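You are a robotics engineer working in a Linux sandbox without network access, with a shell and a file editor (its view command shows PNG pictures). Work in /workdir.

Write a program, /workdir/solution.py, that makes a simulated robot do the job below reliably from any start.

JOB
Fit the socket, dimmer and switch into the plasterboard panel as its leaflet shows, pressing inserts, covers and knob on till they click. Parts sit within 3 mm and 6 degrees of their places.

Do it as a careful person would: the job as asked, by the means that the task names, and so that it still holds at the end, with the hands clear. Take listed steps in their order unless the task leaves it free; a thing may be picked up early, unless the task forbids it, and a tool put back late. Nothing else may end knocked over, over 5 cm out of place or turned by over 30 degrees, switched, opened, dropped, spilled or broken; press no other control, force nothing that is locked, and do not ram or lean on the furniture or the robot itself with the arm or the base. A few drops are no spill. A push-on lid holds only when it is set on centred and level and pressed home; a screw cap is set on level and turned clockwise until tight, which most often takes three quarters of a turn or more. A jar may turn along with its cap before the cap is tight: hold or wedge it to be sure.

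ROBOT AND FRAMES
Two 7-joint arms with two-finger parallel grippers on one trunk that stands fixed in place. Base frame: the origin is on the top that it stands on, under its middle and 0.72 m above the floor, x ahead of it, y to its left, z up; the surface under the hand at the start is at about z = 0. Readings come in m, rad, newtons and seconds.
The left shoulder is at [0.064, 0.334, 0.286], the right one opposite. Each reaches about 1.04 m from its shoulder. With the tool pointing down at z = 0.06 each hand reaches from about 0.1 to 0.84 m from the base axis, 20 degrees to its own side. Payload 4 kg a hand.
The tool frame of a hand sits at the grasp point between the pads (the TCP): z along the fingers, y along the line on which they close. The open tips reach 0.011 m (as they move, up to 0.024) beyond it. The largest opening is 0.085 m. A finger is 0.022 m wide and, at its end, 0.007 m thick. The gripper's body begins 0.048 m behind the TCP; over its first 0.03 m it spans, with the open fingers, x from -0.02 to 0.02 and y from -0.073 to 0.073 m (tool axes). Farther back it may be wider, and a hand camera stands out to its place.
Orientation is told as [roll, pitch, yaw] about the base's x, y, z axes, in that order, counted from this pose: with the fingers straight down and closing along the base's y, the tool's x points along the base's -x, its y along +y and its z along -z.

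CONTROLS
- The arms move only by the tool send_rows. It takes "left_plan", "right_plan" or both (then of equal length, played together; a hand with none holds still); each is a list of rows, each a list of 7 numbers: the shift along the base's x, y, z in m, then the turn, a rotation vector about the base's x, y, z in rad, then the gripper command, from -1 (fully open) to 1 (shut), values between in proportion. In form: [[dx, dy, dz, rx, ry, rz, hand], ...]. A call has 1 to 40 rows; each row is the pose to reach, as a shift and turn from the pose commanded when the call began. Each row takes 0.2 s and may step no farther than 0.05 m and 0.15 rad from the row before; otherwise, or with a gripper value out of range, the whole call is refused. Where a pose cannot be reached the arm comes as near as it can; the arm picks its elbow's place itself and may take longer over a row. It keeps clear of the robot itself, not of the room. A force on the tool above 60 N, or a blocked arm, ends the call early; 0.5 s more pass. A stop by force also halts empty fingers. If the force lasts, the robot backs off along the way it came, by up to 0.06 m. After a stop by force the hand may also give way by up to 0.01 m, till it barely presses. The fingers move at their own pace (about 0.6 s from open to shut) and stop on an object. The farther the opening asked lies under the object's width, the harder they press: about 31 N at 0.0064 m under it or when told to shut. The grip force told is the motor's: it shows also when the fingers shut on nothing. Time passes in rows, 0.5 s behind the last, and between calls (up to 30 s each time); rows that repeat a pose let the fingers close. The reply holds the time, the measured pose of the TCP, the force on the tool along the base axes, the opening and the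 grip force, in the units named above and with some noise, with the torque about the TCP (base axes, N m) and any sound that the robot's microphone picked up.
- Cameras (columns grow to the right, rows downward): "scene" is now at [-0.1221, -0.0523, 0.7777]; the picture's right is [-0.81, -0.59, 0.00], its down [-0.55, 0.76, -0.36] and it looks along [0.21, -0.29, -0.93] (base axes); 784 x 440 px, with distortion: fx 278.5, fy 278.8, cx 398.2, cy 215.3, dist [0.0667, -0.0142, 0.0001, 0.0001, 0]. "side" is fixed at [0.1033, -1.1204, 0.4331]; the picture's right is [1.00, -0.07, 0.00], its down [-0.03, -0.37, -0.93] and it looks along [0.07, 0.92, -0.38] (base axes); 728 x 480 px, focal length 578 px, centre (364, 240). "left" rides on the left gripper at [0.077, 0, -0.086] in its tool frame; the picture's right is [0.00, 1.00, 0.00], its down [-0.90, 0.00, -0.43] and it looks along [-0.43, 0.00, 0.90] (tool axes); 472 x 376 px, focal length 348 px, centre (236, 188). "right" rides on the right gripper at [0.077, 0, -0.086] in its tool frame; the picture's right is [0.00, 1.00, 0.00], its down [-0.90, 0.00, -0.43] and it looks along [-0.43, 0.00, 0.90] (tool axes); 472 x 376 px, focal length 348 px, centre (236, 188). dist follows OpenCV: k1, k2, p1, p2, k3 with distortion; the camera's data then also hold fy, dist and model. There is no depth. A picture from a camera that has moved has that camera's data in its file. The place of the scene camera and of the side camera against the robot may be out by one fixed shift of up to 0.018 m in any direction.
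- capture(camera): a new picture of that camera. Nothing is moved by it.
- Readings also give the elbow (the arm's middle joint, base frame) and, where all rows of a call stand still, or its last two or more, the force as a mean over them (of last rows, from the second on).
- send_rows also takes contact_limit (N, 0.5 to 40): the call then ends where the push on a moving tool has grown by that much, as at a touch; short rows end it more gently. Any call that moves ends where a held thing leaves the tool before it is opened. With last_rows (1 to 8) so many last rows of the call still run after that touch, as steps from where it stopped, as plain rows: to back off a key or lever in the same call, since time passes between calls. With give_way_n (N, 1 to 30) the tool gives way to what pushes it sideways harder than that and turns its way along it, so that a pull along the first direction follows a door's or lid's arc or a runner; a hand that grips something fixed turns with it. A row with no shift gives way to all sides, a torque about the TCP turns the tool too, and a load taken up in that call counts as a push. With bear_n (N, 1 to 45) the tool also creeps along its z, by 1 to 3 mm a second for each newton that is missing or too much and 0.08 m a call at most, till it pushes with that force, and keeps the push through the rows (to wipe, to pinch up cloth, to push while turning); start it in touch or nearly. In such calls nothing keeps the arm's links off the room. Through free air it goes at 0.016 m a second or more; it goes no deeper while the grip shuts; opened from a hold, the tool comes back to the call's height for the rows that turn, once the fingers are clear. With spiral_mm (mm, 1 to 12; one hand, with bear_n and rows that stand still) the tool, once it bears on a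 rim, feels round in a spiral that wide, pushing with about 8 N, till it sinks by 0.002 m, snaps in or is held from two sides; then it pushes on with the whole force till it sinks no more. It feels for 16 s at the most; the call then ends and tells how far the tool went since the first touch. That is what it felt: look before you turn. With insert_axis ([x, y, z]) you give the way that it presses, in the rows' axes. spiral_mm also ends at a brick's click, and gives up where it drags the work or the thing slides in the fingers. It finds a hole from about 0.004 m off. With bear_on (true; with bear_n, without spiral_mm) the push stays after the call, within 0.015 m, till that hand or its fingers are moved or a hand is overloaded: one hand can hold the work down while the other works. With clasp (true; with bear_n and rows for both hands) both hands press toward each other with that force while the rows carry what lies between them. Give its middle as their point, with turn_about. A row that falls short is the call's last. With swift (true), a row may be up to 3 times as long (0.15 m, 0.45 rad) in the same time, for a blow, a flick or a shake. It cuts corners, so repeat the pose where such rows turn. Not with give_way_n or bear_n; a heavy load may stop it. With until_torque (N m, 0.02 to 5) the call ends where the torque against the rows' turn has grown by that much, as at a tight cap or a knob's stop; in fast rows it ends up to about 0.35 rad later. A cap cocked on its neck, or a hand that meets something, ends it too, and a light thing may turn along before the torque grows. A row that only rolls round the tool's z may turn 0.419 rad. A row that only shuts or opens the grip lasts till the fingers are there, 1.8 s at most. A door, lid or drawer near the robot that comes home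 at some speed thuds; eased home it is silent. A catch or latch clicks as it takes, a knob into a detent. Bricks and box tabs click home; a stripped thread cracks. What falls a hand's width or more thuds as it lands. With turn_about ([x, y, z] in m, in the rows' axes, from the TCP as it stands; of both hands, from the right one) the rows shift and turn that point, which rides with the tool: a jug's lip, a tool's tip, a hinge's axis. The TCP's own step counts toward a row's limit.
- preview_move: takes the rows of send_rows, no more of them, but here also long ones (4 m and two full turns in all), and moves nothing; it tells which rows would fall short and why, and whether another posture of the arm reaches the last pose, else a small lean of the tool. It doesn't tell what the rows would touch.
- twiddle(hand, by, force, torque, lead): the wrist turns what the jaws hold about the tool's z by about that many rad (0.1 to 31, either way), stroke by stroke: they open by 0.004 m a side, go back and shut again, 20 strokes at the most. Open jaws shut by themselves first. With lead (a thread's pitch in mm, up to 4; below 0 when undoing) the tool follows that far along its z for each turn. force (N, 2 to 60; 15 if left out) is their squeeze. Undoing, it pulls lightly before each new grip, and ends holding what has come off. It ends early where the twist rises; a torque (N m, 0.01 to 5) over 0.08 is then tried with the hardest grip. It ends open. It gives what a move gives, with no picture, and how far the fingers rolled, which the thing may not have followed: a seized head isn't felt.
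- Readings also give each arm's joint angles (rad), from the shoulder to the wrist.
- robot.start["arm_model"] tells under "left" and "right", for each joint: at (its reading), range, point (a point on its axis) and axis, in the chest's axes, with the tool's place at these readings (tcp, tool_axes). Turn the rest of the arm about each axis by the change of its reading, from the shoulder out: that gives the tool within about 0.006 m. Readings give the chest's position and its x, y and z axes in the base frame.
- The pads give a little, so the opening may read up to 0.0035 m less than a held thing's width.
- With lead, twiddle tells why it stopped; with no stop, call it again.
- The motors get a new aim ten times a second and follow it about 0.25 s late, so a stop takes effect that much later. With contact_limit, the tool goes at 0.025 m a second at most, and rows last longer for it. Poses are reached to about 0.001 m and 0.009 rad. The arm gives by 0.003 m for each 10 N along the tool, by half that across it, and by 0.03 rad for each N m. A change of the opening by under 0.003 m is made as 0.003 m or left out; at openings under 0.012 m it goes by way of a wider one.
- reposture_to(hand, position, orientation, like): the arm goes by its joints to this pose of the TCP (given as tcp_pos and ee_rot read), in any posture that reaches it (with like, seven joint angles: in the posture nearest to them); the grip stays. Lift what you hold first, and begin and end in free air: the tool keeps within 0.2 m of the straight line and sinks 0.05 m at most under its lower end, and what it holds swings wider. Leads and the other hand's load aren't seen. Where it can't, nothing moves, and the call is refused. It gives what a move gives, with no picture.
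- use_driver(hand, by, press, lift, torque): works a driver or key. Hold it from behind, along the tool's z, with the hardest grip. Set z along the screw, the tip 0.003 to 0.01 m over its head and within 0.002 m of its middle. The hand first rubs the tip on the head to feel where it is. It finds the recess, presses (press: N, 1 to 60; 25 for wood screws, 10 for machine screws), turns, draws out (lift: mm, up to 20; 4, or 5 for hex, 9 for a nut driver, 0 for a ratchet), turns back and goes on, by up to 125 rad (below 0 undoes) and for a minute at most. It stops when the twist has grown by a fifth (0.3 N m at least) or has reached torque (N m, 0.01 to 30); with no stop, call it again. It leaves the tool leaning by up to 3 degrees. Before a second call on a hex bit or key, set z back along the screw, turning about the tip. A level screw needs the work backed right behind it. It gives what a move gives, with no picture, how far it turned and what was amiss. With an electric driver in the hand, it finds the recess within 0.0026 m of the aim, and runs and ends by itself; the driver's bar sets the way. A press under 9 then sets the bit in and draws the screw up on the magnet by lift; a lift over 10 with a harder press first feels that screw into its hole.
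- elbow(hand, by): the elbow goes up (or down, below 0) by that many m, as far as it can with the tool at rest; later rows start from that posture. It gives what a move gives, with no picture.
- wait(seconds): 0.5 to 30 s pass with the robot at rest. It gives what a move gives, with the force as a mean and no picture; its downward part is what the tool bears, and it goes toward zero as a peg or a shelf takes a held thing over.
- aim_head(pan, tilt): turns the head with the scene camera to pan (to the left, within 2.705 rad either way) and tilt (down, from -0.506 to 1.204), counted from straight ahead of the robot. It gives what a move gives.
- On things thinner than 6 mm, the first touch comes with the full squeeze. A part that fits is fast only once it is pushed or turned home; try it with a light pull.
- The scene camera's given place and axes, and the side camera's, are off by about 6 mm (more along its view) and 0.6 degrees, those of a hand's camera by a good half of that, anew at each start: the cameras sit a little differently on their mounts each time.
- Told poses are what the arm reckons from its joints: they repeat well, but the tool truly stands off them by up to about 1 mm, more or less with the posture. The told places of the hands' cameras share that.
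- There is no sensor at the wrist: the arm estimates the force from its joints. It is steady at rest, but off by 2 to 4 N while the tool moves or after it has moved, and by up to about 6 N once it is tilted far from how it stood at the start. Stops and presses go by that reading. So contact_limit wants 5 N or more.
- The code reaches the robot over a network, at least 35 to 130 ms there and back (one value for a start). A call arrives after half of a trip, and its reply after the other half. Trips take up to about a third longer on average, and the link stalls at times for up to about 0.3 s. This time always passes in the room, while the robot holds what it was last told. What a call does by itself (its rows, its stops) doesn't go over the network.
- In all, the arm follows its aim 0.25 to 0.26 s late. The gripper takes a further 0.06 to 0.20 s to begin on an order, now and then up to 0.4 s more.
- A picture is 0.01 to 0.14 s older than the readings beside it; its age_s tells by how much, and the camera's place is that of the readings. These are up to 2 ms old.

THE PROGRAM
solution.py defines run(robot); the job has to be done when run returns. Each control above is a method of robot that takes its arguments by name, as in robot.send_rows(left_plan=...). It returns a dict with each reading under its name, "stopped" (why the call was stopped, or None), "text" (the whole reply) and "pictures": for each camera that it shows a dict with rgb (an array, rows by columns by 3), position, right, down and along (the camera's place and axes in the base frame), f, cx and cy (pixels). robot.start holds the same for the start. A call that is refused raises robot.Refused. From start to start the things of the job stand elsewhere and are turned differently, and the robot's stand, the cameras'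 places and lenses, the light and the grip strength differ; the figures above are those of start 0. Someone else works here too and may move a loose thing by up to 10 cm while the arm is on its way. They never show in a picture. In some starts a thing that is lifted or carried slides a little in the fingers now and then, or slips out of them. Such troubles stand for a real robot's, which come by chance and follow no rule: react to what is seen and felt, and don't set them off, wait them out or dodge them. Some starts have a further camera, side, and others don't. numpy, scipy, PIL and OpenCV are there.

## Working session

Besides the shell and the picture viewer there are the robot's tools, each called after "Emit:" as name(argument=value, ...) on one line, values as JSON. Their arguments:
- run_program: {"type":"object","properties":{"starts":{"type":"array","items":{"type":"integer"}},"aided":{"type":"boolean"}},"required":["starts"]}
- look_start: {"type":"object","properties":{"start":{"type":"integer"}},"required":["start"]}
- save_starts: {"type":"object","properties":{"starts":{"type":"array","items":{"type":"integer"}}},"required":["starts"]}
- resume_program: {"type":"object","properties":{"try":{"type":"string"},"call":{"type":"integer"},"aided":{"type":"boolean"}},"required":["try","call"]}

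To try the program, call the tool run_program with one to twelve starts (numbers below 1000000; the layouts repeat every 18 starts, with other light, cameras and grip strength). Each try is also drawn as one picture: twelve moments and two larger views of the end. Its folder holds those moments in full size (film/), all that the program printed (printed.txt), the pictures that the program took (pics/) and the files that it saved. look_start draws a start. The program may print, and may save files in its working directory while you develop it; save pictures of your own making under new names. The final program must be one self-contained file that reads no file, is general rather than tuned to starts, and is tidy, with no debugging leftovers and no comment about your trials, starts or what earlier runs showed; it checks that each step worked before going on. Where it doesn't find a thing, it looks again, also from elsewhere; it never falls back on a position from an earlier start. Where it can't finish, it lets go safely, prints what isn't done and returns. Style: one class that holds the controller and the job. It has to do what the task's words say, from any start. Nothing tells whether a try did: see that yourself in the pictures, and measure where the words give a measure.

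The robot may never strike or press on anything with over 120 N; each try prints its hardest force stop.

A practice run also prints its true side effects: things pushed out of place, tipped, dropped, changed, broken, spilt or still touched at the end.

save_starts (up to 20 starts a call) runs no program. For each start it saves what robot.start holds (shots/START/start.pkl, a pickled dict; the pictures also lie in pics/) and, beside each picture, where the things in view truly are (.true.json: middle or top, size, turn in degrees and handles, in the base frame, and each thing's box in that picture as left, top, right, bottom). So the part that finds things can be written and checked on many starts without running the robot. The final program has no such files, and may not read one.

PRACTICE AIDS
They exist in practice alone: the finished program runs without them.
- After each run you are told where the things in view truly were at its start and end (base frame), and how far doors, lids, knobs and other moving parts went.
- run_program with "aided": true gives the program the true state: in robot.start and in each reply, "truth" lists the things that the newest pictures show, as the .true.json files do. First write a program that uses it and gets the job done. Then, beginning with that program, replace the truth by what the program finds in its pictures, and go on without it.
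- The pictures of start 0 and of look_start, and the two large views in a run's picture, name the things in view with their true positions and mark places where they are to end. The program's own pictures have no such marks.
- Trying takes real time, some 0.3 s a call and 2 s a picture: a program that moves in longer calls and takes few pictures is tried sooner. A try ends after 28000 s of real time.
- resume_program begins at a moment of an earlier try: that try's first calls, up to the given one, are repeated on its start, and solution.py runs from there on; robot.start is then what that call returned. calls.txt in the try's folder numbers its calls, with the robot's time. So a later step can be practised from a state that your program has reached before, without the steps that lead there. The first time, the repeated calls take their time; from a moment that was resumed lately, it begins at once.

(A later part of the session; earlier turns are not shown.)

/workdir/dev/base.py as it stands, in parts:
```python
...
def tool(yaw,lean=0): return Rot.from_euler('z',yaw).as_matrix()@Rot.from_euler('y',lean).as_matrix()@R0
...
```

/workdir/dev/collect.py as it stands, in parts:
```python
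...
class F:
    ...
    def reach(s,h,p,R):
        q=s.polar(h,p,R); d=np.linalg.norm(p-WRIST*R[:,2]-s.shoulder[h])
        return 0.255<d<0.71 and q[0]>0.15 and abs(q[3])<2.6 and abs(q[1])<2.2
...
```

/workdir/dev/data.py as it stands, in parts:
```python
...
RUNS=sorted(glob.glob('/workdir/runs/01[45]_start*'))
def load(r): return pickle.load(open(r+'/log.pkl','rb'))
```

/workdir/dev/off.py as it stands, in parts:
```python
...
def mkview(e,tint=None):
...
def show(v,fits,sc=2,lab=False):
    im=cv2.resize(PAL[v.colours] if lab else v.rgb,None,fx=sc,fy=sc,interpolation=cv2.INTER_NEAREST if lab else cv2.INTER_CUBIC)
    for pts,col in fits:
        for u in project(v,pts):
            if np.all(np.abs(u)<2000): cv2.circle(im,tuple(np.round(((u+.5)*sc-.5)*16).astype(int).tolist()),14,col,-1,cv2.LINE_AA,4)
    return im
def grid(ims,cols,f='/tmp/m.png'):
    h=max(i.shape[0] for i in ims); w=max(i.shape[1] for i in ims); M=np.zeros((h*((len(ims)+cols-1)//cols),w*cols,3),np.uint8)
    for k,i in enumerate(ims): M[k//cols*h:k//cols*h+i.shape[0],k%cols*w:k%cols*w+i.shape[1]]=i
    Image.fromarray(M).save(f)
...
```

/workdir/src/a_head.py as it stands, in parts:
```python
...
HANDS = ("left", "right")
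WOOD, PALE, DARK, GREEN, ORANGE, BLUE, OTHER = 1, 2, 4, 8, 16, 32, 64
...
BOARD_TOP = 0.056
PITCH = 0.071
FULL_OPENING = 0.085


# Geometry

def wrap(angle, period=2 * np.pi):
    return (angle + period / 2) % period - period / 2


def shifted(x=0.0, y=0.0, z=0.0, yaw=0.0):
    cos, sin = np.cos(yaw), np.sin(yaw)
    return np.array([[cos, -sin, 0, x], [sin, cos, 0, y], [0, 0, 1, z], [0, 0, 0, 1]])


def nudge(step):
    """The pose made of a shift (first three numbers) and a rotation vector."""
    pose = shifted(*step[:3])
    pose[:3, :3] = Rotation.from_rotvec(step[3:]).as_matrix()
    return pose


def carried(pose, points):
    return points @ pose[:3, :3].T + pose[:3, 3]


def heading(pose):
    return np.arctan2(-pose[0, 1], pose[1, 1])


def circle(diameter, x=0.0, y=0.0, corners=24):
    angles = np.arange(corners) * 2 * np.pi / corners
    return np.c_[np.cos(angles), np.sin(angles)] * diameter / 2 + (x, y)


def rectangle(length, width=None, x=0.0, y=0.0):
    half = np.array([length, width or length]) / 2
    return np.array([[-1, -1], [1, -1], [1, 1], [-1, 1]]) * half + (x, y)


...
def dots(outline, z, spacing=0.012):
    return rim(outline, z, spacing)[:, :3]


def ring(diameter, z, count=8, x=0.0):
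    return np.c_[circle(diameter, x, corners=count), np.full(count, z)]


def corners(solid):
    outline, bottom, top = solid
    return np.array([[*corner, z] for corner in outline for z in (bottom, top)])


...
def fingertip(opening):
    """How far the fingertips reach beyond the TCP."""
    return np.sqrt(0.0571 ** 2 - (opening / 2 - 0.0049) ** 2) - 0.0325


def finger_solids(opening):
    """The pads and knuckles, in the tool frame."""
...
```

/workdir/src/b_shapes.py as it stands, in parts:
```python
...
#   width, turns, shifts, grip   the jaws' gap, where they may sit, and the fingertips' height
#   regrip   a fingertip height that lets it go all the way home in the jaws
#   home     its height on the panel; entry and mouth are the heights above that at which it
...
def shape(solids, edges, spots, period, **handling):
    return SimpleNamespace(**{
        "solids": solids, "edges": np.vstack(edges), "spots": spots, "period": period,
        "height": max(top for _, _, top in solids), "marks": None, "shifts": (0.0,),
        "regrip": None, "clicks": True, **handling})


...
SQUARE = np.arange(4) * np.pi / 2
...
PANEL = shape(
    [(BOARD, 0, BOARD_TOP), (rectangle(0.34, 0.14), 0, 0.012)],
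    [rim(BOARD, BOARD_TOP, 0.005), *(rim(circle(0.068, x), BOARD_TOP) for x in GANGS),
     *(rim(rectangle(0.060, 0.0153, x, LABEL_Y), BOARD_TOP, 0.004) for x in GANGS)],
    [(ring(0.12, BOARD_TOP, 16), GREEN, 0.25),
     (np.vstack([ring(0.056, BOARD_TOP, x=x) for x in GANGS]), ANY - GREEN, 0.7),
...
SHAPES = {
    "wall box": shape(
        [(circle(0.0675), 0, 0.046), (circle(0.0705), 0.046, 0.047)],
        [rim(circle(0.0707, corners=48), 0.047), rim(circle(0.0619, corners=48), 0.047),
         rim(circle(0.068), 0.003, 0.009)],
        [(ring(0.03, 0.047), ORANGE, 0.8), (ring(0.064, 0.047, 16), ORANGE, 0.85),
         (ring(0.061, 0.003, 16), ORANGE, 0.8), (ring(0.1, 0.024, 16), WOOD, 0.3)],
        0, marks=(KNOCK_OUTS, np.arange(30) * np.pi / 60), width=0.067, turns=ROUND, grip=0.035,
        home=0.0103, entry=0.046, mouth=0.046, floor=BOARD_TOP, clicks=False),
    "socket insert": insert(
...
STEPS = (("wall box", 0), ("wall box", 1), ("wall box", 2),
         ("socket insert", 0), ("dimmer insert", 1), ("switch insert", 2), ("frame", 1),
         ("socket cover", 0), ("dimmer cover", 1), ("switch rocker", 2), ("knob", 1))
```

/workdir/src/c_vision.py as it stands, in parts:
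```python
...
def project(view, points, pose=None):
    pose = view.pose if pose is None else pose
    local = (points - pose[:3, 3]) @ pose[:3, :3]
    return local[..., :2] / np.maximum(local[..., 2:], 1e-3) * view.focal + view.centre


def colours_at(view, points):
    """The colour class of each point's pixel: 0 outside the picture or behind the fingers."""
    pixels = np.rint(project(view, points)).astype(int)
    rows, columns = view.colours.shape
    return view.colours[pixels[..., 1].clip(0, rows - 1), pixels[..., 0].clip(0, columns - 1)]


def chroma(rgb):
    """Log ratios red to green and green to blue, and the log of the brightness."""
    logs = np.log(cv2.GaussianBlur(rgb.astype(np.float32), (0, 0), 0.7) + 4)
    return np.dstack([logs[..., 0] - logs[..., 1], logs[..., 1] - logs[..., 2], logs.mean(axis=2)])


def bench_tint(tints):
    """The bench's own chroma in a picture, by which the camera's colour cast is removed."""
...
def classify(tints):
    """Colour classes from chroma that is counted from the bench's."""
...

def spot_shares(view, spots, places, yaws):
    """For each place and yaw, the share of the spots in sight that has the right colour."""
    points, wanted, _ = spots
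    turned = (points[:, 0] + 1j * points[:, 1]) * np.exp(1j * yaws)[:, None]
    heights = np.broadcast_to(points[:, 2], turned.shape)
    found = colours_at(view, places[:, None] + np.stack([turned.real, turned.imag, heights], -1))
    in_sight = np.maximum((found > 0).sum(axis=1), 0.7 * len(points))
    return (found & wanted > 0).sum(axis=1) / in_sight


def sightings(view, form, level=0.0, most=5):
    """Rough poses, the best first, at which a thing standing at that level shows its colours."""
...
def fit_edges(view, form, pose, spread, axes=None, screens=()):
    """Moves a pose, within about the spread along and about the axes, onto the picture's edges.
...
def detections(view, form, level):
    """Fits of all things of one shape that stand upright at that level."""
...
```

```bash
cd /workdir && cat dev/collect.py dev/t1.py dev/t2.py dev/data.py
```

```text
import itertools, pickle
from types import SimpleNamespace
import cv2, numpy as np
from scipy.spatial.transform import Rotation
np.set_printoptions(precision=4,suppress=True,linewidth=200)
DOWN=np.diag([-1.,1.,-1.]); WRIST=0.3096
def wrap(a,period=2*np.pi): return (a+period/2)%period-period/2
def tool_axes(yaw,lean): return Rotation.from_euler('yz',[lean,yaw]).as_matrix()@DOWN
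def tip(w): return 0.0105+np.sqrt(0.0571**2-(0.0376-(0.085-w)/2)**2)-0.043
class F:
    def __init__(s,robot):
        s.robot=robot; s.state=dict(robot.start); s.grip={'left':-1.,'right':-1.}
        s.aim={h:s.pose(h) for h in s.grip}
        s.shoulder={h:np.array([*robot.start['arm_model'][h]['point'][0][:2],robot.start['chest position'][2]]) for h in s.grip}
        s.log=[]; s.truth={}
        s.note(robot.start)
    def note(s,r):
        for t in r.get('truth',[]): s.truth[(t['name'],tuple(np.round(t['centre'],2)))]=t
    def pose(s,h): return np.array(s.state[h+'_tcp_pos']),Rotation.from_euler('xyz',s.state[h+'_ee_rot']).as_matrix()@DOWN
    def polar(s,h,p,R):
        w=p-WRIST*R[:,2]-s.shoulder[h]; az=np.arctan2(w[1],w[0])
        yaw=np.arctan2(-R[0,1],R[1,1])
        return np.array([np.hypot(w[0],w[1]),az,p[2],wrap(yaw-az-np.pi),np.arcsin(R[2,0])])
    def unpolar(s,h,q):
        R=tool_axes(q[3]+q[1]+np.pi,q[4]); p=s.shoulder[h]+q[0]*np.array([np.cos(q[1]),np.sin(q[1]),0])+WRIST*R[:,2]; p[2]=q[2]
        return p,R
    def reach(s,h,p,R):
        q=s.polar(h,p,R); d=np.linalg.norm(p-WRIST*R[:,2]-s.shoulder[h])
        return 0.255<d<0.71 and q[0]>0.15 and abs(q[3])<2.6 and abs(q[1])<2.2
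    def follow(s,h,poses,**kw):
        for i in range(0,len(poses),40):
            p0,R0=s.aim[h]; ch=poses[i:i+40]
            rows=[[*map(float,p-p0),*map(float,Rotation.from_matrix(R@R0.T).as_rotvec()),s.grip[h]] for p,R in ch]
            r=s.robot.send_rows(**{h+'_plan':rows},**kw); s.state.update(r); s.aim[h]=ch[-1]
            e=np.linalg.norm(s.pose(h)[0]-ch[-1][0])
            if r['stopped'] or (e>0.003 and i+40>=len(poses)): print('STOP',r['stopped'],e,s.polar(h,*ch[-1]),s.state[h+'_joint angles']); s.aim[h]=s.pose(h)
    def leg(s,h,a,b):
        for n in itertools.count(1):
            t=np.arange(n+1)/n; t=0.5*t+0.5*t*t*(3-2*t)
            P=[s.unpolar(h,a+(b-a)*k) for k in t]
            if all(np.linalg.norm(u[0]-v[0])<0.045 and np.trace(u[1]@v[1].T)>1+2*np.cos(0.14) for u,v in zip(P,P[1:])): return P[1:]
    def travel(s,h,p,R,z):
        a=s.polar(h,*s.aim[h]); b=s.polar(h,p,R); z=max(z,a[2],b[2]); a2=a.copy(); b2=b.copy(); a2[2]=b2[2]=z
        P=[]
        for u,v in((a,a2),(a2,b2),(b2,b)):
            if np.abs(u-v).max()>1e-4: P+=s.leg(h,u,v)
        s.follow(h,P+P[-1:])
    def cap(s,c,tag):
        r=s.robot.capture(camera=c); s.state.update(r); s.note(r); p=r['pictures'][c]
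        s.log.append(dict(cam=c,tag=tag,pic=p,pose=s.pose(c) if c in s.grip else None,w=s.state.get(c+'_opening')))
        return p
    def view_pose(s,h,T,D,yaw,lean):
        R=tool_axes(yaw,lean); d=R@np.array([-0.33,0,0.944])
        return T-D*d-R@np.array([0.077,0,-0.086]),R
def proj(p,X):
    R=np.array([p['right'],p['down'],p['along']]).T; q=(X-np.array(p['position']))@R; x=q[...,0]/q[...,2]; y=q[...,1]/q[...,2]
    if 'dist' in p:
        k1,k2,p1,p2,k3=p['dist']; r=x*x+y*y; g=1+r*(k1+r*(k2+r*k3)); x,y=x*g,y*g
    return np.stack([p['f']*x+p['cx']-.5,p.get('fy',p['f'])*y+p['cy']-.5],-1)
def run(robot):
    b=F(robot); h='right'
    for c,p in robot.start['pictures'].items(): b.log.append(dict(cam=c,tag='start',pic=p,pose=b.pose(c) if c in b.grip else None,w=0.085))
    b.travel('left',*b.unpolar('left',np.array([0.28,0.6,0.35,0,0])),0.35)
    b.travel('right',*b.unpolar('right',np.array([0.28,-0.6,0.35,0,0])),0.35)
    p=b.cap('scene','scene')
    X=np.stack([*np.meshgrid(np.arange(0.05,0.6,0.004),np.arange(-0.5,0.3,0.004)),np.full((200,138),0.056)],-1)
    m=proj(p,X).astype(np.float32); I=cv2.remap(p['rgb'],m[...,0],m[...,1],cv2.INTER_LINEAR).astype(float)+1
    L=np.log(I); g=L[...,1]-0.7*L[...,0]-0.3*L[...,2]; g=(g-np.median(g)>0.06)&(I.mean(2)>70)
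    k=cv2.blur(g.astype(np.float32),(60,60)); i=np.unravel_index(k.argmax(),k.shape); near=g&(np.linalg.norm(X-X[i],axis=2)<0.2); C=X[near].mean(0)
    print('panel',C)
    def best(T,D,leans,al=None):
        c=[]; q0=b.polar(h,*b.aim[h])
        for yaw in np.arange(24)*np.pi/12:
            for lean in leans:
                P=b.view_pose(h,T,D,yaw,lean); q=b.polar(h,*P)
                if b.reach(h,*P): c.append((abs(q[3]-(q0[3] if al is None else al))*(0.3 if al is None else 1)+abs(lean-leans[0])*2,len(c),P))
        return min(c)[2] if c else None
    for a in np.arange(6)*np.pi/3-2.1:
        T=np.array([C[0]+0.25*np.cos(a),C[1]+0.25*np.sin(a),0])
        P=best(T,0.42,(0.3,0.15,0,0.45))
        if P is None: print('no view',T); continue
        b.travel(h,*P,0.3); b.cap(h,'ring')
    for al,D,lean in((2.2,0.36,0),(0.8,0.27,0.35),(-0.8,0.36,0.35),(-2.2,0.27,0)):
        P=best(C,D,(lean,0.17,0.35-lean),al)
        if P is None: print('no cal',al); continue
        b.travel(h,*P,0.2); b.cap(h,'cal')
    job=[t for t in b.truth.values() if any(k in t['name'] for k in('box','insert','cover','rocker','knob','frame'))]
    job.sort(key=lambda t:np.arctan2(t['centre'][1]+0.33,t['centre'][0]-0.06))
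    rng=np.random.default_rng(int(C[0]*1e6))
    for t in job:
        c=[]
        for k in range(4):
            for lean in(0,-0.2,0.2,-0.4,0.4):
                R=tool_axes(np.radians(t['yaw'])+k*np.pi/2,lean); p=np.array([*t['centre'][:2],max(t['foot_top_z'][1]+0.06,0.11)+0.02])
                cam=p+R@[0.08,0,-0.09]
                if b.reach(h,p,R) and cam[2]>0.18: c.append((abs(lean)+0.3*rng.random(),len(c),(p,R)))
        if not c: print('no hover',t['name']); continue
        b.travel(h,*min(c)[2],0.18); b.cap(h,t['name'])
    pickle.dump((b.log,list(b.truth.values())),open('log.pkl','wb'))
exec(open('/workdir/dev/off.py').read())
out={}
for r in RUNS:
    log,T=load(r); V=[mkview(e) for e in log if e['tag']!='start']
    t0=time.time(); S=sightings(V[0],PANEL); t1=time.time()
    if not S: print(r,'no panel'); continue
    f=fit_edges(V[0],PANEL,S[0],[.006,.006,.001,.001,.001,.04])
    M,P,x,res,sup=calibrate([v for v in V if v.tag in('ring','cal')],f.pose)
    print(r[-8:],len(S),'%.1fs %.1fs'%(t1-t0,time.time()-t1),'%.2f'%f.support,P[:3,3]*1000,np.degrees(heading(P)).round(1),x*1000,'%.2f'%res,np.array(sup))
    out[r]=(M,P)
pickle.dump(out,open('/tmp/cal.pkl','wb'))
grid([show(v,[],1,True)[:376,:600] for v in V[:9]],3)
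exec(open('/workdir/dev/off.py').read())
from multiprocessing import Pool
cal=pickle.load(open('/tmp/cal.pkl','rb'))
def one(r):
    log,T=load(r); M,P=cal[r]; V=[mkview(e) for e in log if e['tag'] not in('start','scene')]
    seen={}; E=[]; O=[]
    for v in V:
        v.pose=v.told@M; hit=False; tt=min(T,key=lambda t:np.linalg.norm(t['centre'][:2]-v.tool[:2,3]))
        for kind,form in SHAPES.items():
            for f in detections(v,form,P[2,3]):
                t=min(T,key=lambda t:np.linalg.norm(t['centre'][:2]-f.pose[:2,3])); d=(f.pose[:2,3]-t['centre'][:2])*1000
                per=form.period or (np.pi/2 if kind=='wall box' else 1e-6)
                dy=np.degrees(wrap(heading(f.pose)-np.radians(t['yaw']),per))
                right=NAME.get(t['name'],t['name'])==kind and np.linalg.norm(d)<5
                if right:
                    if v.tag in('ring','cal'): seen[tuple(t['centre'])]=1
                    own=v.tag==t['name'] and t is tt; hit|=own
                    E.append((kind,own,[*d,dy,f.support,f.merit]))
                else: O.append(f'FALSE {r[-7:]} {v.tag}: {kind} on {t["name"]} {d.round()} {f.support:.2f} {f.merit:.2f}')
        if v.tag not in('ring','cal') and not hit and np.linalg.norm(v.tool[:2,3]-tt['centre'][:2])<.005 and v.tag==tt['name']: O.append(f'MISS {r[-7:]} {v.tag}')
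    m=[t['name'] for t in T if NAME.get(t['name'],t['name']) in SHAPES and tuple(t['centre']) not in seen]
    if m: O.append(f'{r[-7:]} survey misses {m}')
    return E,O
R=Pool(2).map(one,RUNS); E=sum((r[0] for r in R),[]); print('\n'.join(sum((r[1] for r in R),[])[:30]))
for k in SHAPES:
    for own in(True,False):
        e=np.array([x[2] for x in E if x[0]==k and x[1]==own]); print(k,own,len(e),'sd',e[:,:2].std(0),'yaw med %.1f'%np.median(abs(e[:,2])),'>5:',(abs(e[:,2])>5).sum(),'sup',np.percentile(e[:,3],[0,10,50]))
import pickle,glob,numpy as np
RUNS=sorted(glob.glob('/workdir/runs/01[45]_start*'))
def load(r): return pickle.load(open(r+'/log.pkl','rb'))
```

View /workdir/start0/pics/000_scene.png

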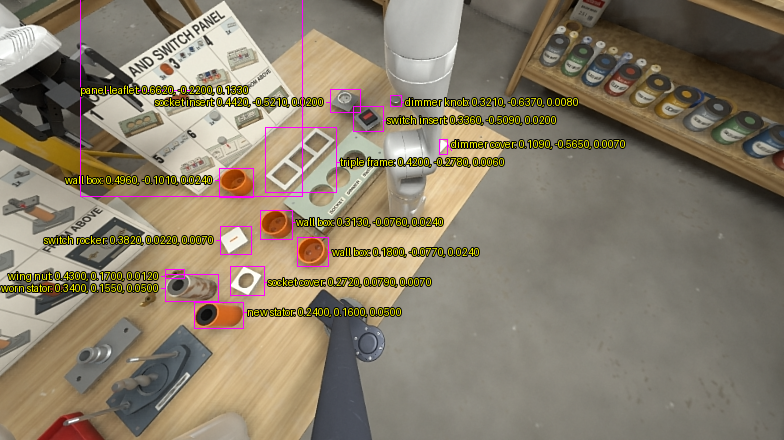

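```bash
cd /workdir && ls runs; cat dev/base.py; python - <<'E'
import json
t=json.load(open('shots/0/pics/000_scene.true.json'))
print(type(t))
for x in (t if isinstance(t,list) else t['things']): print(x)
E
```

```text
002_start1
003_start17
005_start0
006_start0
007_start0
008_start0
009_start0
010_start0
011_start0
012_start0
013_start0
014_start17
014_start8
015_start1
015_start10
015_start11
015_start13
015_start14
015_start34
015_start4
015_start5
015_start53
015_start7
import numpy as np, cv2, time, os, pickle
from scipy.spatial.transform import Rotation as Rot
np.set_printoptions(precision=4,suppress=True,linewidth=200)
R0=np.diag([-1.,1.,-1.])
def rot(rpy): return Rot.from_euler('xyz',rpy).as_matrix()@R0
def tool(yaw,lean=0): return Rot.from_euler('z',yaw).as_matrix()@Rot.from_euler('y',lean).as_matrix()@R0
def tip(w): return 0.011+np.sqrt(0.0571**2-(0.0376-(0.085-w)/2)**2)-0.043
class B:
    def __init__(s,robot):
        s.r=robot; s.last=robot.start; s.grip={'left':-1,'right':-1}; s.cmd={h:s.pose(h) for h in s.grip}; s.log=[]
    def pose(s,h): return np.array(s.last[h+'_tcp_pos']), rot(s.last[h+'_ee_rot'])
    def upd(s,r):
        s.last={**s.last,**r}
        return r
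    def say(s,h,tag,r,p=None,R=None):
        p1,R1=s.pose(h)
        ex=[l for l in r['text'].split('\n') if not l.startswith(('left','right','chest','head','time'))]
        e='' if p is None else f'err {np.round((p1-p)*1000,1)} {np.round(Rot.from_matrix(R1@R.T).as_rotvec()*1000)}'
        print(f"{s.last['time']:.1f}",tag,h,p1,e,'F',s.last[h+'_ft_force'],'w',s.last[h+'_opening'],s.last[h+'_finger_force'],ex or '')
    def move(s,h,p,R=None,w=None,step=0.04,hold=0,**kw):
        p0,Ra=s.cmd[h]; p=np.array(p,float)
        if R is None: R=Ra
        if w is not None: s.grip[h]=float(np.clip(1-2*w/0.085,-1,1))
        d=p-p0; v=Rot.from_matrix(R@Ra.T).as_rotvec()
        n=int(max(1,np.ceil(np.linalg.norm(d)/step),np.ceil(np.linalg.norm(v)/0.13)))
        rows=[list(map(float,[*(d*k/n),*(v*k/n),s.grip[h]])) for k in range(1,n+1)]
        rows+=rows[-1:]*hold
        r=s.upd(s.r.send_rows(**{h+'_plan':rows},**kw))
        s.cmd[h]=(p,R)
        if r['stopped'] or 'bear_n' in kw: s.cmd[h]=(np.array([p[0],p[1],s.pose(h)[0][2]]) if 'spiral_mm' not in kw else s.pose(h)[0],R)
        s.say(h,'move',r,p,R)
        return r
    def by(s,h,d,**kw): return s.move(h,s.cmd[h][0]+d,**kw)
    def settle(s,h,n=2):
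        p,R=s.cmd[h]
        for i in range(n):
            s.cmd[h]=s.pose(h); s.move(h,p,R,hold=1)
    def cap(s,c):
        r=s.upd(s.r.capture(camera=c))
        s.log.append((c,{k:v for k,v in s.last.items() if k not in('pictures','arm_model')},r['pictures'][c]))
        pickle.dump(s.log,open('log.pkl','wb'))
        return r['pictures'][c]
    def truth(s,name): return [(t['centre'],t['yaw'],t['tilt']) for t in s.last['truth'] if t['name']==name]
<class 'dict'>
{'name': 'wall box', 'centre': [0.18, -0.077, 0.024], 'size': [0.067, 0.067, 0.047], 'yaw': -109.0, 'tilt': 0, 'foot_top_z': [0.0, 0.047], 'box': [297, 237, 328, 266]}
{'name': 'wall box', 'centre': [0.313, -0.076, 0.024], 'size': [0.067, 0.067, 0.047], 'yaw': -74.0, 'tilt': 0, 'foot_top_z': [0.0, 0.047], 'box': [260, 210, 292, 239]}
{'name': 'wall box', 'centre': [0.496, -0.101, 0.024], 'size': [0.067, 0.067, 0.047], 'yaw': -74.0, 'tilt': 0, 'foot_top_z': [0.0, 0.047], 'box': [219, 168, 253, 197]}
{'name': 'triple frame', 'centre': [0.42, -0.278, 0.006], 'size': [0.223, 0.081, 0.012], 'yaw': -90.0, 'tilt': 0, 'foot_top_z': [0.0, 0.012], 'box': [265, 127, 336, 192]}
{'name': 'socket insert', 'centre': [0.442, -0.521, 0.02], 'size': [0.07, 0.07, 0.04], 'yaw': -82.0, 'tilt': 0, 'foot_top_z': [0.0, 0.04], 'box': [330, 89, 360, 112]}
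{'name': 'dimmer insert', 'centre': [0.194, -0.488, 0.028], 'size': [0.07, 0.07, 0.055], 'yaw': -86.0, 'tilt': 0, 'foot_top_z': [0.0, 0.055]}
{'name': 'switch insert', 'centre': [0.336, -0.509, 0.02], 'size': [0.07, 0.07, 0.04], 'yaw': -104.0, 'tilt': 0, 'foot_top_z': [0.0, 0.04], 'box': [353, 106, 383, 131]}
{'name': 'socket cover', 'centre': [0.272, 0.079, 0.007], 'size': [0.055, 0.055, 0.014], 'yaw': -79.0, 'tilt': 0, 'foot_top_z': [0.0, 0.014], 'box': [230, 266, 264, 295]}
{'name': 'dimmer cover', 'centre': [0.109, -0.565, 0.007], 'size': [0.055, 0.055, 0.014], 'yaw': -94.0, 'tilt': 0, 'foot_top_z': [0.0, 0.014], 'box': [439, 139, 447, 154]}
{'name': 'switch rocker', 'centre': [0.382, 0.022, 0.007], 'size': [0.055, 0.055, 0.014], 'yaw': -106.0, 'tilt': 0, 'foot_top_z': [0.0, 0.014], 'box': [220, 226, 251, 254]}
{'name': 'dimmer knob', 'centre': [0.321, -0.637, 0.008], 'size': [0.035, 0.035, 0.016], 'yaw': -76.0, 'tilt': 0, 'foot_top_z': [0.0, 0.016], 'box': [390, 95, 401, 106]}
{'name': 'worn stator', 'centre': [0.34, 0.155, 0.05], 'size': [0.05, 0.05, 0.1], 'yaw': -90.0, 'tilt': 0, 'foot_top_z': [0.0, 0.1], 'box': [165, 274, 218, 301]}
{'name': 'panel leaflet', 'centre': [0.662, -0.22, 0.133], 'size': [0.42, 0.193, 0.265], 'yaw': -91.0, 'tilt': 0, 'foot_top_z': [0.0, 0.265], 'box': [80, -4, 302, 196]}
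{'name': 'wing nut', 'centre': [0.43, 0.17, 0.012], 'size': [0.039, 0.017, 0.023], 'yaw': -120.0, 'tilt': 0, 'foot_top_z': [0.0, 0.023], 'box': [165, 269, 184, 278]}
{'name': 'new stator', 'centre': [0.24, 0.16, 0.05], 'size': [0.05, 0.05, 0.1], 'yaw': -90.0, 'tilt': 0, 'foot_top_z': [0.0, 0.1], 'box': [194, 302, 243, 328]}
```

```bash
cd /workdir && python dev/t1.py | cut -c1-120 | head -3; cat > dev/t5.py <<'E'
exec(open('/workdir/dev/off.py').read())
cal=pickle.load(open('/tmp/cal.pkl','rb'))
form=SHAPES['wall box']; ims=[]
for r in RUNS:
    log,T=load(r); M,P=cal[r]
    for e in log:
        if e['tag']!='wall box': continue
        v=mkview(e); v.pose=v.told@M
        tt=min(T,key=lambda t:np.linalg.norm(t['centre'][:2]-v.tool[:2,3]))
        D=[f for f in detections(v,form,P[2,3]) if np.linalg.norm(f.pose[:2,3]-tt['centre'][:2])<0.005]
        if D: continue
        pose=shifted(*tt['centre'][:2],P[2,3])
        f=fit_edges(v,form,pose,(0.002,0.002,0.0003,0.002,0.002,1e-4))
        sh=np.array([spot_shares(v,s,f.pose[None,:3,3],np.zeros(1))[0] for s in form.spots])
        print(r[-7:],tt['name'],'%.2f'%f.support,sh,[(1000*(s[:2,3]-tt['centre'][:2])).round() for s in sightings(v,form,P[2,3])][:2])
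        if len(ims)<6: ims+=[show(v,[(carried(f.pose,f.points),(0,255,0))],1),show(v,[],1,True)]
grid(ims,3)
E
python dev/t5.py
```

```text
_start17 1 0.8s 1.1s 0.89 [370.07  89.46   0.88] -180.0 [ 1.91  1.61  3.99 -3.55  2.26  5.94 -3.02 -2.18 -0.27 -0.57] 0.
4_start8 1 0.7s 0.8s 0.86 [ 259.58 -280.32   -0.61] -90.1 [ 1.36  1.75 -4.59  1.26 -3.23 -1.57 -4.84 12.89  0.1  10.47] 
5_start1 1 0.7s 0.8s 0.86 [ 259.94 -279.33   -0.43] -90.1 [ 2.79 -0.39  1.37  3.58  5.3  -1.43 -8.27  6.89 -2.45 -1.26] 
_start8 wall box 0.99 [0.88 0.88 0.81 0.88] [array([ 0., -4.])]
start11 wall box 0.97 [0.75 0.88 0.75 0.88] [array([-105.,   -4.])]
start13 wall box 1.00 [0.62 0.81 0.81 0.88] [array([4., 1.])]
start14 wall box 1.00 [0.5  1.   0.62 0.88] []
start34 wall box 1.00 [0.5  0.31 0.62 0.88] [array([-129.,   15.])]
_start4 wall box 1.00 [0.62 1.   0.75 0.75] []
_start5 wall box 0.99 [0.88 0.88 0.75 1.  ] [array([ 1., -2.])]
start53 wall box 0.99 [0.88 0.81 0.81 0.94] [array([1., 1.])]
start53 wall box 1.00 [0.62 0.94 0.75 0.88] []
start53 wall box 0.99 [1.   1.   0.81 0.75] [array([-0., -1.])]
_start7 triple frame 0.15 [0.   0.   0.   0.58] []
_start7 wall box 1.00 [0.36 0.62 0.54 0.62] [array([-102.,  -16.])]
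_start7 wall box 0.99 [0.62 1.   0.75 0.75] [array([-2., -2.])]
```

View /tmp/m.png

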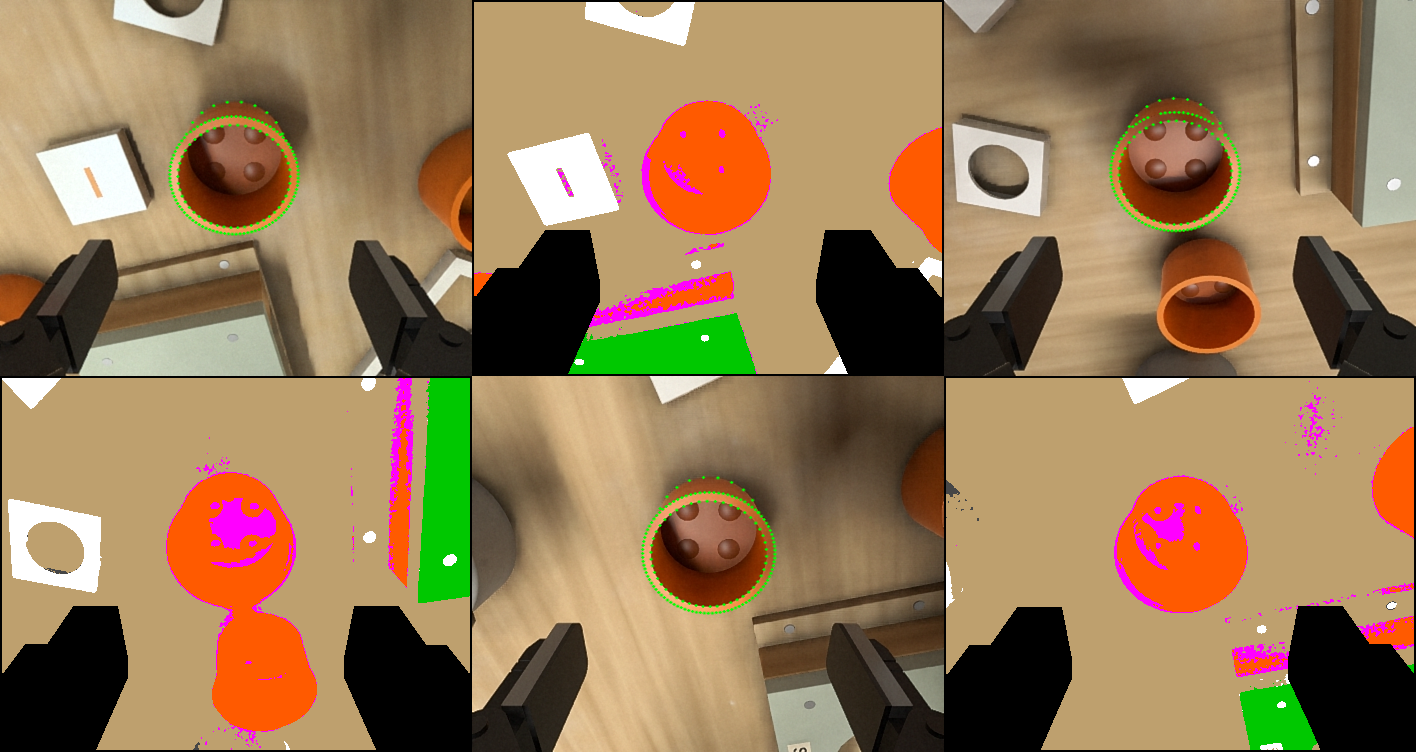

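```bash
cd /workdir && python - <<'E'
s=open('src/b_shapes.py').read()
s=s.replace('''        [(ring(0.03, 0.047), ORANGE, 0.8), (ring(0.064, 0.047, 16), ORANGE, 0.85),
         (ring(0.061, 0.003, 16), ORANGE, 0.8), (ring(0.1, 0.024, 16), WOOD, 0.3)],''','''        [(ring(0.05, 0.047, 12), ORANGE, 0.45), (ring(0.03, 0.047), ORANGE | OTHER, 0.7),
         (ring(0.065, 0.047, 16), ORANGE | OTHER, 0.7), (ring(0.061, 0.003, 16), ORANGE | OTHER, 0.7),
         (ring(0.082, 0.047, 16), ANY - ORANGE - OTHER, 0.35), (ring(0.1, 0.024, 16), WOOD, 0.3)],''')
open('src/b_shapes.py','w').write(s)
E
python dev/t5.py; python dev/t2.py | head -24
```

```text
_start7 triple frame 0.15 [0.   0.   0.   0.   0.98 0.58] [array([ 13., 241.]), array([-83., 226.])]
_start7 wall box 1.00 [0.48 0.36 0.62 0.62 0.62 0.62] [array([-102.,  -16.])]
FALSE start17 cal: dimmer cover on switch rocker [ 0. -0.] 0.84 1.76
wall box True 34 sd [0.56 0.65] yaw med 1.0 >5: 0 sup [0.97 0.99 0.99]
wall box False 120 sd [0.66 0.66] yaw med 1.5 >5: 22 sup [0.93 0.98 1.  ]
socket insert True 12 sd [0.45 0.74] yaw med 0.2 >5: 0 sup [0.88 0.88 0.97]
socket insert False 33 sd [0.62 0.86] yaw med 0.3 >5: 0 sup [0.87 0.94 0.97]
dimmer insert True 12 sd [0.36 0.52] yaw med 0.3 >5: 0 sup [0.99 1.   1.  ]
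dimmer insert False 54 sd [0.55 0.66] yaw med 0.2 >5: 0 sup [0.73 0.91 0.99]
switch insert True 12 sd [0.65 0.61] yaw med 0.3 >5: 0 sup [0.92 0.92 0.93]
switch insert False 56 sd [0.65 0.8 ] yaw med 0.2 >5: 0 sup [0.84 0.87 0.93]
frame True 12 sd [0.55 0.58] yaw med 0.3 >5: 0 sup [0.96 0.98 0.99]
frame False 38 sd [0.61 0.65] yaw med 0.3 >5: 0 sup [0.93 0.95 1.  ]
socket cover True 12 sd [0.42 0.47] yaw med 0.2 >5: 0 sup [0.95 0.98 1.  ]
socket cover False 31 sd [0.74 0.77] yaw med 0.2 >5: 0 sup [0.9  0.94 0.98]
dimmer cover True 12 sd [0.4  0.65] yaw med 0.4 >5: 0 sup [0.97 0.98 0.99]
dimmer cover False 29 sd [0.51 0.76] yaw med 0.3 >5: 0 sup [0.91 0.92 0.98]
switch rocker True 10 sd [0.54 0.42] yaw med 0.3 >5: 0 sup [0.95 0.95 0.96]
switch rocker False 30 sd [0.63 0.65] yaw med 0.3 >5: 0 sup [0.9  0.93 0.98]
knob True 12 sd [0.49 0.66] yaw med 0.0 >5: 0 sup [0.81 0.84 0.91]
knob False 42 sd [0.48 0.8 ] yaw med 0.0 >5: 0 sup [0.83 0.86 0.92]
```

```bash
cd /workdir && python - <<'E'
s=open('src/a_head.py').read()
s=s.replace('''FULL_OPENING = 0.085
''','''FULL_OPENING = 0.085
WRIST, FOREARM, UPPER_ARM = 0.3096, 0.314, 0.421
DOWN = np.diag([-1.0, 1.0, -1.0, 1.0])

CELL = 0.004
MAP_CORNER = np.array([-0.4, -1.1])
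MAP_SIZE = (350, 550)
MAP_LEVELS = (0.0, 0.015, 0.03, 0.05, 0.075, 0.1, 0.13, 0.16, 0.2, 0.24)
TALLEST = 0.28
''')
s=s.replace('''def carried(pose, points):''','''def offset(start, end):
    """The shift and the turn, along and about the base's axes, from one pose to another."""
    turn = Rotation.from_matrix(end[:3, :3] @ start[:3, :3].T).as_rotvec()
    return np.r_[end[:3, 3] - start[:3, 3], turn]


def moved(pose, step):
    result = nudge(step) @ pose
    result[:3, 3] = pose[:3, 3] + step[:3]
    return result


def within(start, end, distance, angle):
    step = offset(start, end)
    return np.linalg.norm(step[:3]) < distance and np.linalg.norm(step[3:]) < angle


def raised(pose, height):
    return shifted(z=height) @ pose


def tool_pose(point, yaw, lean):
    """The tool pointing down, but for a lean about the line on which the fingers close."""
    return shifted(*point, yaw) @ nudge([0, 0, 0, 0, lean, 0]) @ DOWN


def carried(pose, points):''')
s=s.rstrip('\n')+'''


def hand_points(opening):
    """Points on the outside of the fingers, the gripper and its camera, in the tool frame."""
    solids = [*finger_solids(opening), (rectangle(0.08, 0.146), -0.16, -0.048),
              (rectangle(0.16, 0.09, x=0.02), -0.17, -0.078)]
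    return np.vstack([dots(outline, z, 0.008) for outline, *ends in solids for z in ends])


def grasp_pose(form, height, turn, lean, shift=0.0):
    """The tool's pose in a thing's frame, with the fingertips' lowest corner at that height."""
    tips = (shift, 0, height + 0.011 * abs(np.sin(lean)))
    return tool_pose(tips, turn, lean) @ shifted(z=-fingertip(form.width))


def cells(points):
    return np.rint((points[..., :2] - MAP_CORNER) / CELL).astype(int).clip(0, np.array(MAP_SIZE) - 1)


def disc(radius):
    return cv2.getStructuringElement(cv2.MORPH_ELLIPSE, (2 * round(radius / CELL) + 1,) * 2)


def clearance(heights, points):
    """How far the lowest of the points stays above a map of heights."""
    return (points[:, 2] - heights[tuple(cells(points).T)]).min()


'''
open('src/a_head.py','w').write(s)

s=open('src/c_vision.py').read()
s=s.replace('''def spot_shares(''','''def view_of(picture):
    """A picture without distortion, with its colour classes and its camera's told pose."""
    focal = np.array([picture["f"], picture.get("fy", picture["f"])])
    centre = np.array([picture["cx"], picture["cy"]]) - 0.5
    rgb = picture["rgb"]
    if "dist" in picture:
        lens = np.array([[focal[0], 0, centre[0]], [0, focal[1], centre[1]], [0, 0, 1]])
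        rgb = cv2.undistort(rgb, lens, np.array(picture["dist"], float))
    told = np.eye(4)
    told[:3] = np.array([picture[key] for key in ("right", "down", "along", "position")]).T
    tints = chroma(rgb)
    colours = np.pad(classify(tints - bench_tint(tints))[2:-2, 2:-2], 2)
    opponents = np.float32([[1 / 3, 0.8, -0.6], [1 / 3, 0, 1.2], [1 / 3, -0.8, -0.6]])
    image = cv2.GaussianBlur(rgb.astype(np.float32), (0, 0), 0.6) @ opponents
    return SimpleNamespace(told=told, pose=told, focal=focal, centre=centre, colours=colours,
                           image=image)


def carve(skyline, view, level):
    """Lowers a map of heights to where the camera sees past it onto the bare bench."""
    bare = SimpleNamespace(**vars(view))
    bare.colours = cv2.erode(view.colours & WOOD, np.ones((5, 5)))
    for height in MAP_LEVELS:
        rows, columns = np.nonzero(skyline > height)
        points = np.c_[np.c_[rows, columns] * CELL + MAP_CORNER, np.full(len(rows), level + height)]
        free = colours_at(bare, points) > 0
        skyline[rows[free], columns[free]] = height


def spot_shares(''')
open('src/c_vision.py','w').write(s)

s=open('src/b_shapes.py').read()
s=s.replace('''#   regrip   a''','''#   fits     the turns at which it fits its place
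#   regrip   a''')
s=s.replace('''        "regrip": None, "clicks": True, **handling})''','''        "fits": np.arange(0, 6.2, period or np.pi / 8), "regrip": None, "clicks": True,
        **handling})''')
s=s.replace('''home=0.0103, entry=0.046, mouth=0.046, floor=BOARD_TOP, clicks=False),''','''fits=SQUARE, home=0.0103, entry=0.046, mouth=0.046, floor=BOARD_TOP, clicks=False),''')
open('src/b_shapes.py','w').write(s)
E
cat > src/d_job.py <<'E'
class Fitter:
    """Drives the robot and does the job.  A step that goes wrong raises RuntimeError."""

    def __init__(self, robot):
        self.robot = robot
        self.readings = dict(robot.start)
        self.shoulders = {hand: np.array([*robot.start["arm_model"][hand]["point"][0][:2],
                                          robot.start["chest position"][2]]) for hand in HANDS}
        self.hand = HANDS[0]
        self.aim = self.tool()
        self.gap = FULL_OPENING
        self.sounds = ""
        self.mounts = {}
        self.panel = None
        self.skyline = np.full(MAP_SIZE, TALLEST, np.float32)
        self.loose, self.fitted, self.failed_grasps = [], [], []
        self.held = None
        self.last_seen = None

    # The arm

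    def call(self, control, **arguments):
        reply = control(**arguments)
        self.readings.update(reply)
        self.sounds += str(reply.get("heard") or "")
        return reply

    def tool(self):
        turn = Rotation.from_euler("xyz", self.readings[f"{self.hand}_ee_rot"]).as_rotvec()
        return nudge([*self.readings[f"{self.hand}_tcp_pos"], *turn]) @ DOWN

    def opening(self):
        return self.readings[f"{self.hand}_opening"]

    def polar(self, pose, hand):
        """The wrist's radius, bearing and rise from the shoulder; the tool's twist and lean."""
        x, y, rise = pose[:3, 3] - WRIST * pose[:3, 2] - self.shoulders[hand]
        bearing = np.arctan2(y, x)
        return np.array([np.hypot(x, y), bearing, rise, wrap(heading(pose) - bearing - np.pi),
                         np.arcsin(pose[2, 0])])

    def from_polar(self, radius, bearing, rise, twist, lean):
        wrist = self.shoulders[self.hand] + (radius * np.cos(bearing), radius * np.sin(bearing), rise)
        return tool_pose(wrist, bearing + twist + np.pi, lean) @ shifted(z=WRIST)

    @staticmethod
    def radii(rise):
        """The nearest and the farthest that the wrist goes at ease, at that rise."""
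        folded = max(0.258 ** 2 - rise ** 2, 0) ** 0.5
        upright = max(FOREARM ** 2 - (UPPER_ARM - rise) ** 2, 0) ** 0.5 + 0.015
        return max(folded, upright), max(0.71 ** 2 - rise ** 2, 0) ** 0.5

    def strain(self, pose, hand):
        """How awkward a pose is for an arm; infinite where it is out of reach."""
        radius, bearing, rise, twist, _ = self.polar(pose, hand)
        nearest, farthest = self.radii(rise)
        spare = min(radius - nearest, farthest - radius)
        if spare < 0 or abs(twist) > 2.65 or abs(bearing) > 2.3:
            return np.inf
        return 8 * max(0.012 - spare, 0) + 0.4 * max(abs(twist) - 2.3, 0)

    def rows(self, poses):
        grip = 1 - 2 * self.gap / FULL_OPENING
        return {f"{self.hand}_plan": [[*offset(self.aim, pose).tolist(), grip] for pose in poses]}

    def follow(self, poses, **options):
        """Takes the tool through the poses, and tells whether it got to the last."""
        for first in range(0, len(poses), 40):
            batch = poses[first:first + 40]
            stopped = self.call(self.robot.send_rows, **self.rows(batch), **options)["stopped"]
            arrived = not stopped and within(self.tool(), batch[-1], 0.004, 0.05)
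            self.aim = batch[-1] if arrived else self.tool()
            if self.held and ("left the tool" in str(stopped) or not self.gripping(self.held)):
                self.held, self.last_seen = None, self.aim
                raise RuntimeError("it slipped out of the fingers")
            if not arrived:
                return False
        return True

    def straight(self, goal, stride=0.02, **options):
        step = offset(self.aim, goal)
        count = int(max(np.linalg.norm(step[:3]) / stride, np.linalg.norm(step[3:]) / 0.1)) + 1
        poses = [moved(self.aim, step * row / count) for row in range(1, count + 1)]
        return self.follow([*poses, goal], **options)

    def lower(self, height, force=7, stride=0.003):
        """Goes straight down to a height, and tells whether it got there without that push."""
        return self.straight(raised(self.aim, height - self.aim[2, 3]), stride, contact_limit=force)

    def line_up(self, goal, point):
        """Goes to a pose nearby, then corrects the yaw and the place of a point in the tool frame."""
        if not self.straight(goal, 0.005, contact_limit=8):
            raise RuntimeError("something is in the way")
        for _ in range(3):
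            miss = offset(self.tool() @ point, goal @ point) * (1, 1, 1, 0, 0, 1)
            if np.linalg.norm(miss[:2]) < 0.00025 and abs(miss[2]) < 0.0006 and abs(miss[5]) < 0.006:
                return
            self.aim = moved(goal, -0.6 * miss)
            self.straight(goal)

    def set_gap(self, gap):
        self.gap = min(gap, FULL_OPENING)
        self.follow([self.aim, self.aim])

    def gripping(self, part):
        return abs(self.opening() - part.form.width) < 0.003

    def leg(self, start, end):
        """Poses, a row apart, between two sets of polar coordinates."""
        for count in itertools.count(1, 2):
            shares = np.linspace(0, 1, count + 1)
            shares = (shares + shares ** 2 * (3 - 2 * shares)) / 2
            poses = [self.from_polar(*(start + share * (end - start))) for share in shares]
            if all(within(*pair, 0.04, 0.13) for pair in zip(poses, poses[1:])):
                return poses[1:]

    def route(self, start, goal):
        """Poses that lead up, round the shoulder as low as is safe, and down to the goal."""
        heights = self.obstacles(0.016)
        points = hand_points(self.opening())
        if self.held:
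            points = np.vstack([points, carried(self.held.pose, self.held.form.edges[:, :3])])
        ends = [self.polar(pose, self.hand) for pose in (start, goal)]
        for level in (0.115, 0.14, 0.18, 0.23, TALLEST + 0.02):
            tops = [end.copy() for end in ends]
            for top, pose in zip(tops, (start, goal)):
                top[2] += max(level - carried(pose, points)[:, 2].min(), 0)
                top[0] = np.clip(top[0], *self.radii(top[2]))
            crossing = self.leg(*tops)
            if all(clearance(heights, carried(pose, points)) > 0.012 for pose in crossing):
                break
        return [*self.leg(ends[0], tops[0]), *crossing, *self.leg(tops[1], ends[1]), goal]

    def travel(self, goal):
        if self.follow(self.route(self.aim, goal)):
            return
        if not self.readings["stopped"]:
            self.call(self.robot.elbow, hand=self.hand, by=0.3)
            if self.follow(self.route(self.aim, goal)):
                return
        raise RuntimeError("the arm did not get there")

    def feasible(self, poses):
        """Whether the robot says that the arm can go from where it is through these poses."""
        path = [pose for ends in zip([self.aim, *poses], poses) for pose in self.route(*ends)]
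        some = path[::-(len(path) // 40 + 1)][::-1]
        return "every row is in reach" in self.robot.preview_move(**self.rows(some))["text"]

    def park(self):
        side = np.sign(self.shoulders[self.hand][1])
        self.travel(self.from_polar(0.34, 0.6 * side, TALLEST + 0.07, 0, 0))

    def change_hand(self, hand):
        if hand != self.hand:
            self.park()
            self.hand, self.gap = hand, FULL_OPENING
            self.aim = self.tool()

    # Looking

    def look(self):
        """A view from the hand's camera, with the fingers blanked out."""
        view = view_of(self.call(self.robot.capture, camera=self.hand)["pictures"][self.hand])
        view.pose = view.told @ self.mounts.get(self.hand, np.eye(4))
        fingers = np.zeros_like(view.colours)
        for solid in finger_solids(self.opening()):
            pixels = project(view, carried(self.tool(), corners(solid)))
            cv2.fillConvexPoly(fingers, cv2.convexHull(np.int32(pixels)), 1)
        view.colours[cv2.dilate(fingers, np.ones((21, 21))) > 0] = 0
        return view

    def look_at(self, point, distance=0.42, lean=0.3, twist=None):
        """A view of a point from about that far, lean and twist; None if the arm can't give one."""
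        heights, points = self.obstacles(0.02), hand_points(FULL_OPENING)
        weight, twist = (0.3, self.polar(self.aim, self.hand)[3]) if twist is None else (1, twist)
        standoff = shifted(0.33 * distance - 0.077, 0, 0.086 - 0.944 * distance)
        options = []
        for yaw, tilt in itertools.product(np.arange(24) * np.pi / 12, np.arange(-1, 5) * 0.15):
            pose = tool_pose(point, yaw, tilt) @ standoff
            cost = (self.strain(pose, self.hand) + 2 * abs(tilt - lean)
                    + weight * abs(self.polar(pose, self.hand)[3] - twist))
            if cost < np.inf and clearance(heights, carried(pose, points)) > 0.01:
                options.append((cost, pose))
        for _, pose in sorted(options, key=lambda option: option[0])[:5]:
            if self.feasible([pose]):
                self.travel(pose)
                return self.look()
        return None

    def overviews(self):
        """Views of the bench from the head as it stands, then turned, then from the hands."""
        for pan in (None, -1.0, 0.0, 1.0):
            if pan is not None:
                self.call(self.robot.aim_head, pan=pan, tilt=1.1)
            yield view_of(self.call(self.robot.capture, camera="scene")["pictures"]["scene"])
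        for hand, x, y in itertools.product(HANDS, (0.25, 0.5), (0.0, 0.25, 0.5)):
            self.change_hand(hand)
            view = self.look_at((x, y * np.sign(self.shoulders[hand][1]), 0), 0.5)
            if view:
                yield view

    def find_panel(self):
        for view in self.overviews():
            for pose in sightings(view, PANEL):
                fit = fit_edges(view, PANEL, pose, (0.006, 0.006, 0.001, 0.001, 0.001, 0.04))
                if fit and fit.support > 0.55:
                    self.panel = fit.pose
                    return
        raise RuntimeError("the panel was not found")

    def round_panel(self, radius, count):
        return np.c_[circle(2 * radius, *self.panel[:2, 3], corners=count), np.zeros(count)]

    def survey(self):
        """Looks at the panel and round it, to calibrate this hand's camera and to find the parts."""
        requests = [(point, 0.44) for point in self.round_panel(0.25, 6)]
        requests += [(self.panel[:3, 3], *angle) for angle in (
            (0.36, 0.0, 2.2), (0.27, 0.3, 0.8), (0.36, 0.3, -0.8), (0.27, 0.0, -2.2))]
        before, views = self.skyline.copy(), []
        for request in requests:
            view = self.look_at(*request)
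            if view:
                carve(self.skyline, view, 0.0)
                views.append(view)
        self.calibrate(views)
        self.skyline = before
        for view in views:
            view.pose = view.told @ self.mounts[self.hand]
            self.take_stock(view)

    def calibrate(self, views):
        """Finds together the panel's pose and how the camera sits on its mount."""
        fits = [(view, fit_edges(view, PANEL, self.panel, (0.008, 0.008, 0.005, 0.01, 0.01, 0.025),
                                 screens=self.screens(self.fitted))) for view in views]
        fits = [(view, fit) for view, fit in fits if fit and fit.support > 0.6 and len(fit.points) > 80]
        if len(fits) < 3:
            raise RuntimeError("the panel was not seen well enough")
        spread = np.array([0.005] * 3 + [0.008] * 3 + [0.05, 0.05, 0.0005, 0.2])

        def misses(values):
            mount, panel = nudge(values[:6]), self.panel @ shifted(*values[6:])
            return np.concatenate([values / spread, *(
                ((project(view, carried(panel, fit.points), view.told @ mount) - fit.pixels)
                 * fit.normals).sum(axis=1) for view, fit in fits)])

        values = least_squares(misses, np.zeros(10), x_scale=0.01, loss="soft_l1").x
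        self.mounts[self.hand] = nudge(values[:6])
        self.panel = self.panel @ shifted(*values[6:])

    def take_stock(self, view):
        """Brings the map and the list of loose parts up to date with a view."""
        level = self.panel[2, 3]
        carve(self.skyline, view, level)
        self.loose = [part for part in self.loose if np.mean(
            colours_at(view, carried(part.pose, part.form.spots[0][0])) == WOOD) < 0.7]
        to_panel = np.linalg.inv(self.panel)
        for form in dict.fromkeys(SHAPES[kind] for kind, _ in STEPS[len(self.fitted):]):
            for fit in detections(view, form, level):
                if all(abs(carried(to_panel, fit.pose[:3, 3])[:2]) < (0.17, 0.08)):
                    continue
                rivals = [part for part in self.loose if within(part.pose, fit.pose, 0.03, 4)]
                if all(part.form is form or part.merit < fit.merit for part in rivals):
                    self.loose = [part for part in self.loose if all(part is not r for r in rivals)]
                    self.loose.append(SimpleNamespace(form=form, pose=fit.pose, merit=fit.merit,
                                                      view=view))

    @staticmethod
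    def screens(parts):
        return [(part.pose, solid) for part in parts for solid in part.form.solids]

    def obstacles(self, margin, without=None):
        """A map of heights, widened by the margin: known things by their shape, others as carved."""
        known, footprints = np.zeros_like(self.skyline), np.zeros(MAP_SIZE, np.uint8)
        panel = [] if self.panel is None else [SimpleNamespace(form=PANEL, pose=self.panel)]
        for part in panel + self.loose + self.fitted:
            for solid in part.form.solids:
                points = carried(part.pose, corners(solid))
                area = np.zeros_like(footprints)
                cv2.fillConvexPoly(area, cv2.convexHull(np.int32(cells(points)[:, ::-1])), 1)
                footprints |= area
                if part is not without:
                    known = np.maximum(known, area * np.float32(points[:, 2].max()))
        unknown = np.where(cv2.dilate(footprints, disc(0.012)), 0, self.skyline)
        unknown = cv2.morphologyEx(unknown, cv2.MORPH_OPEN, disc(0.008))
        return cv2.dilate(np.maximum(known, unknown), disc(margin))
E
```

```text
(no output)
```

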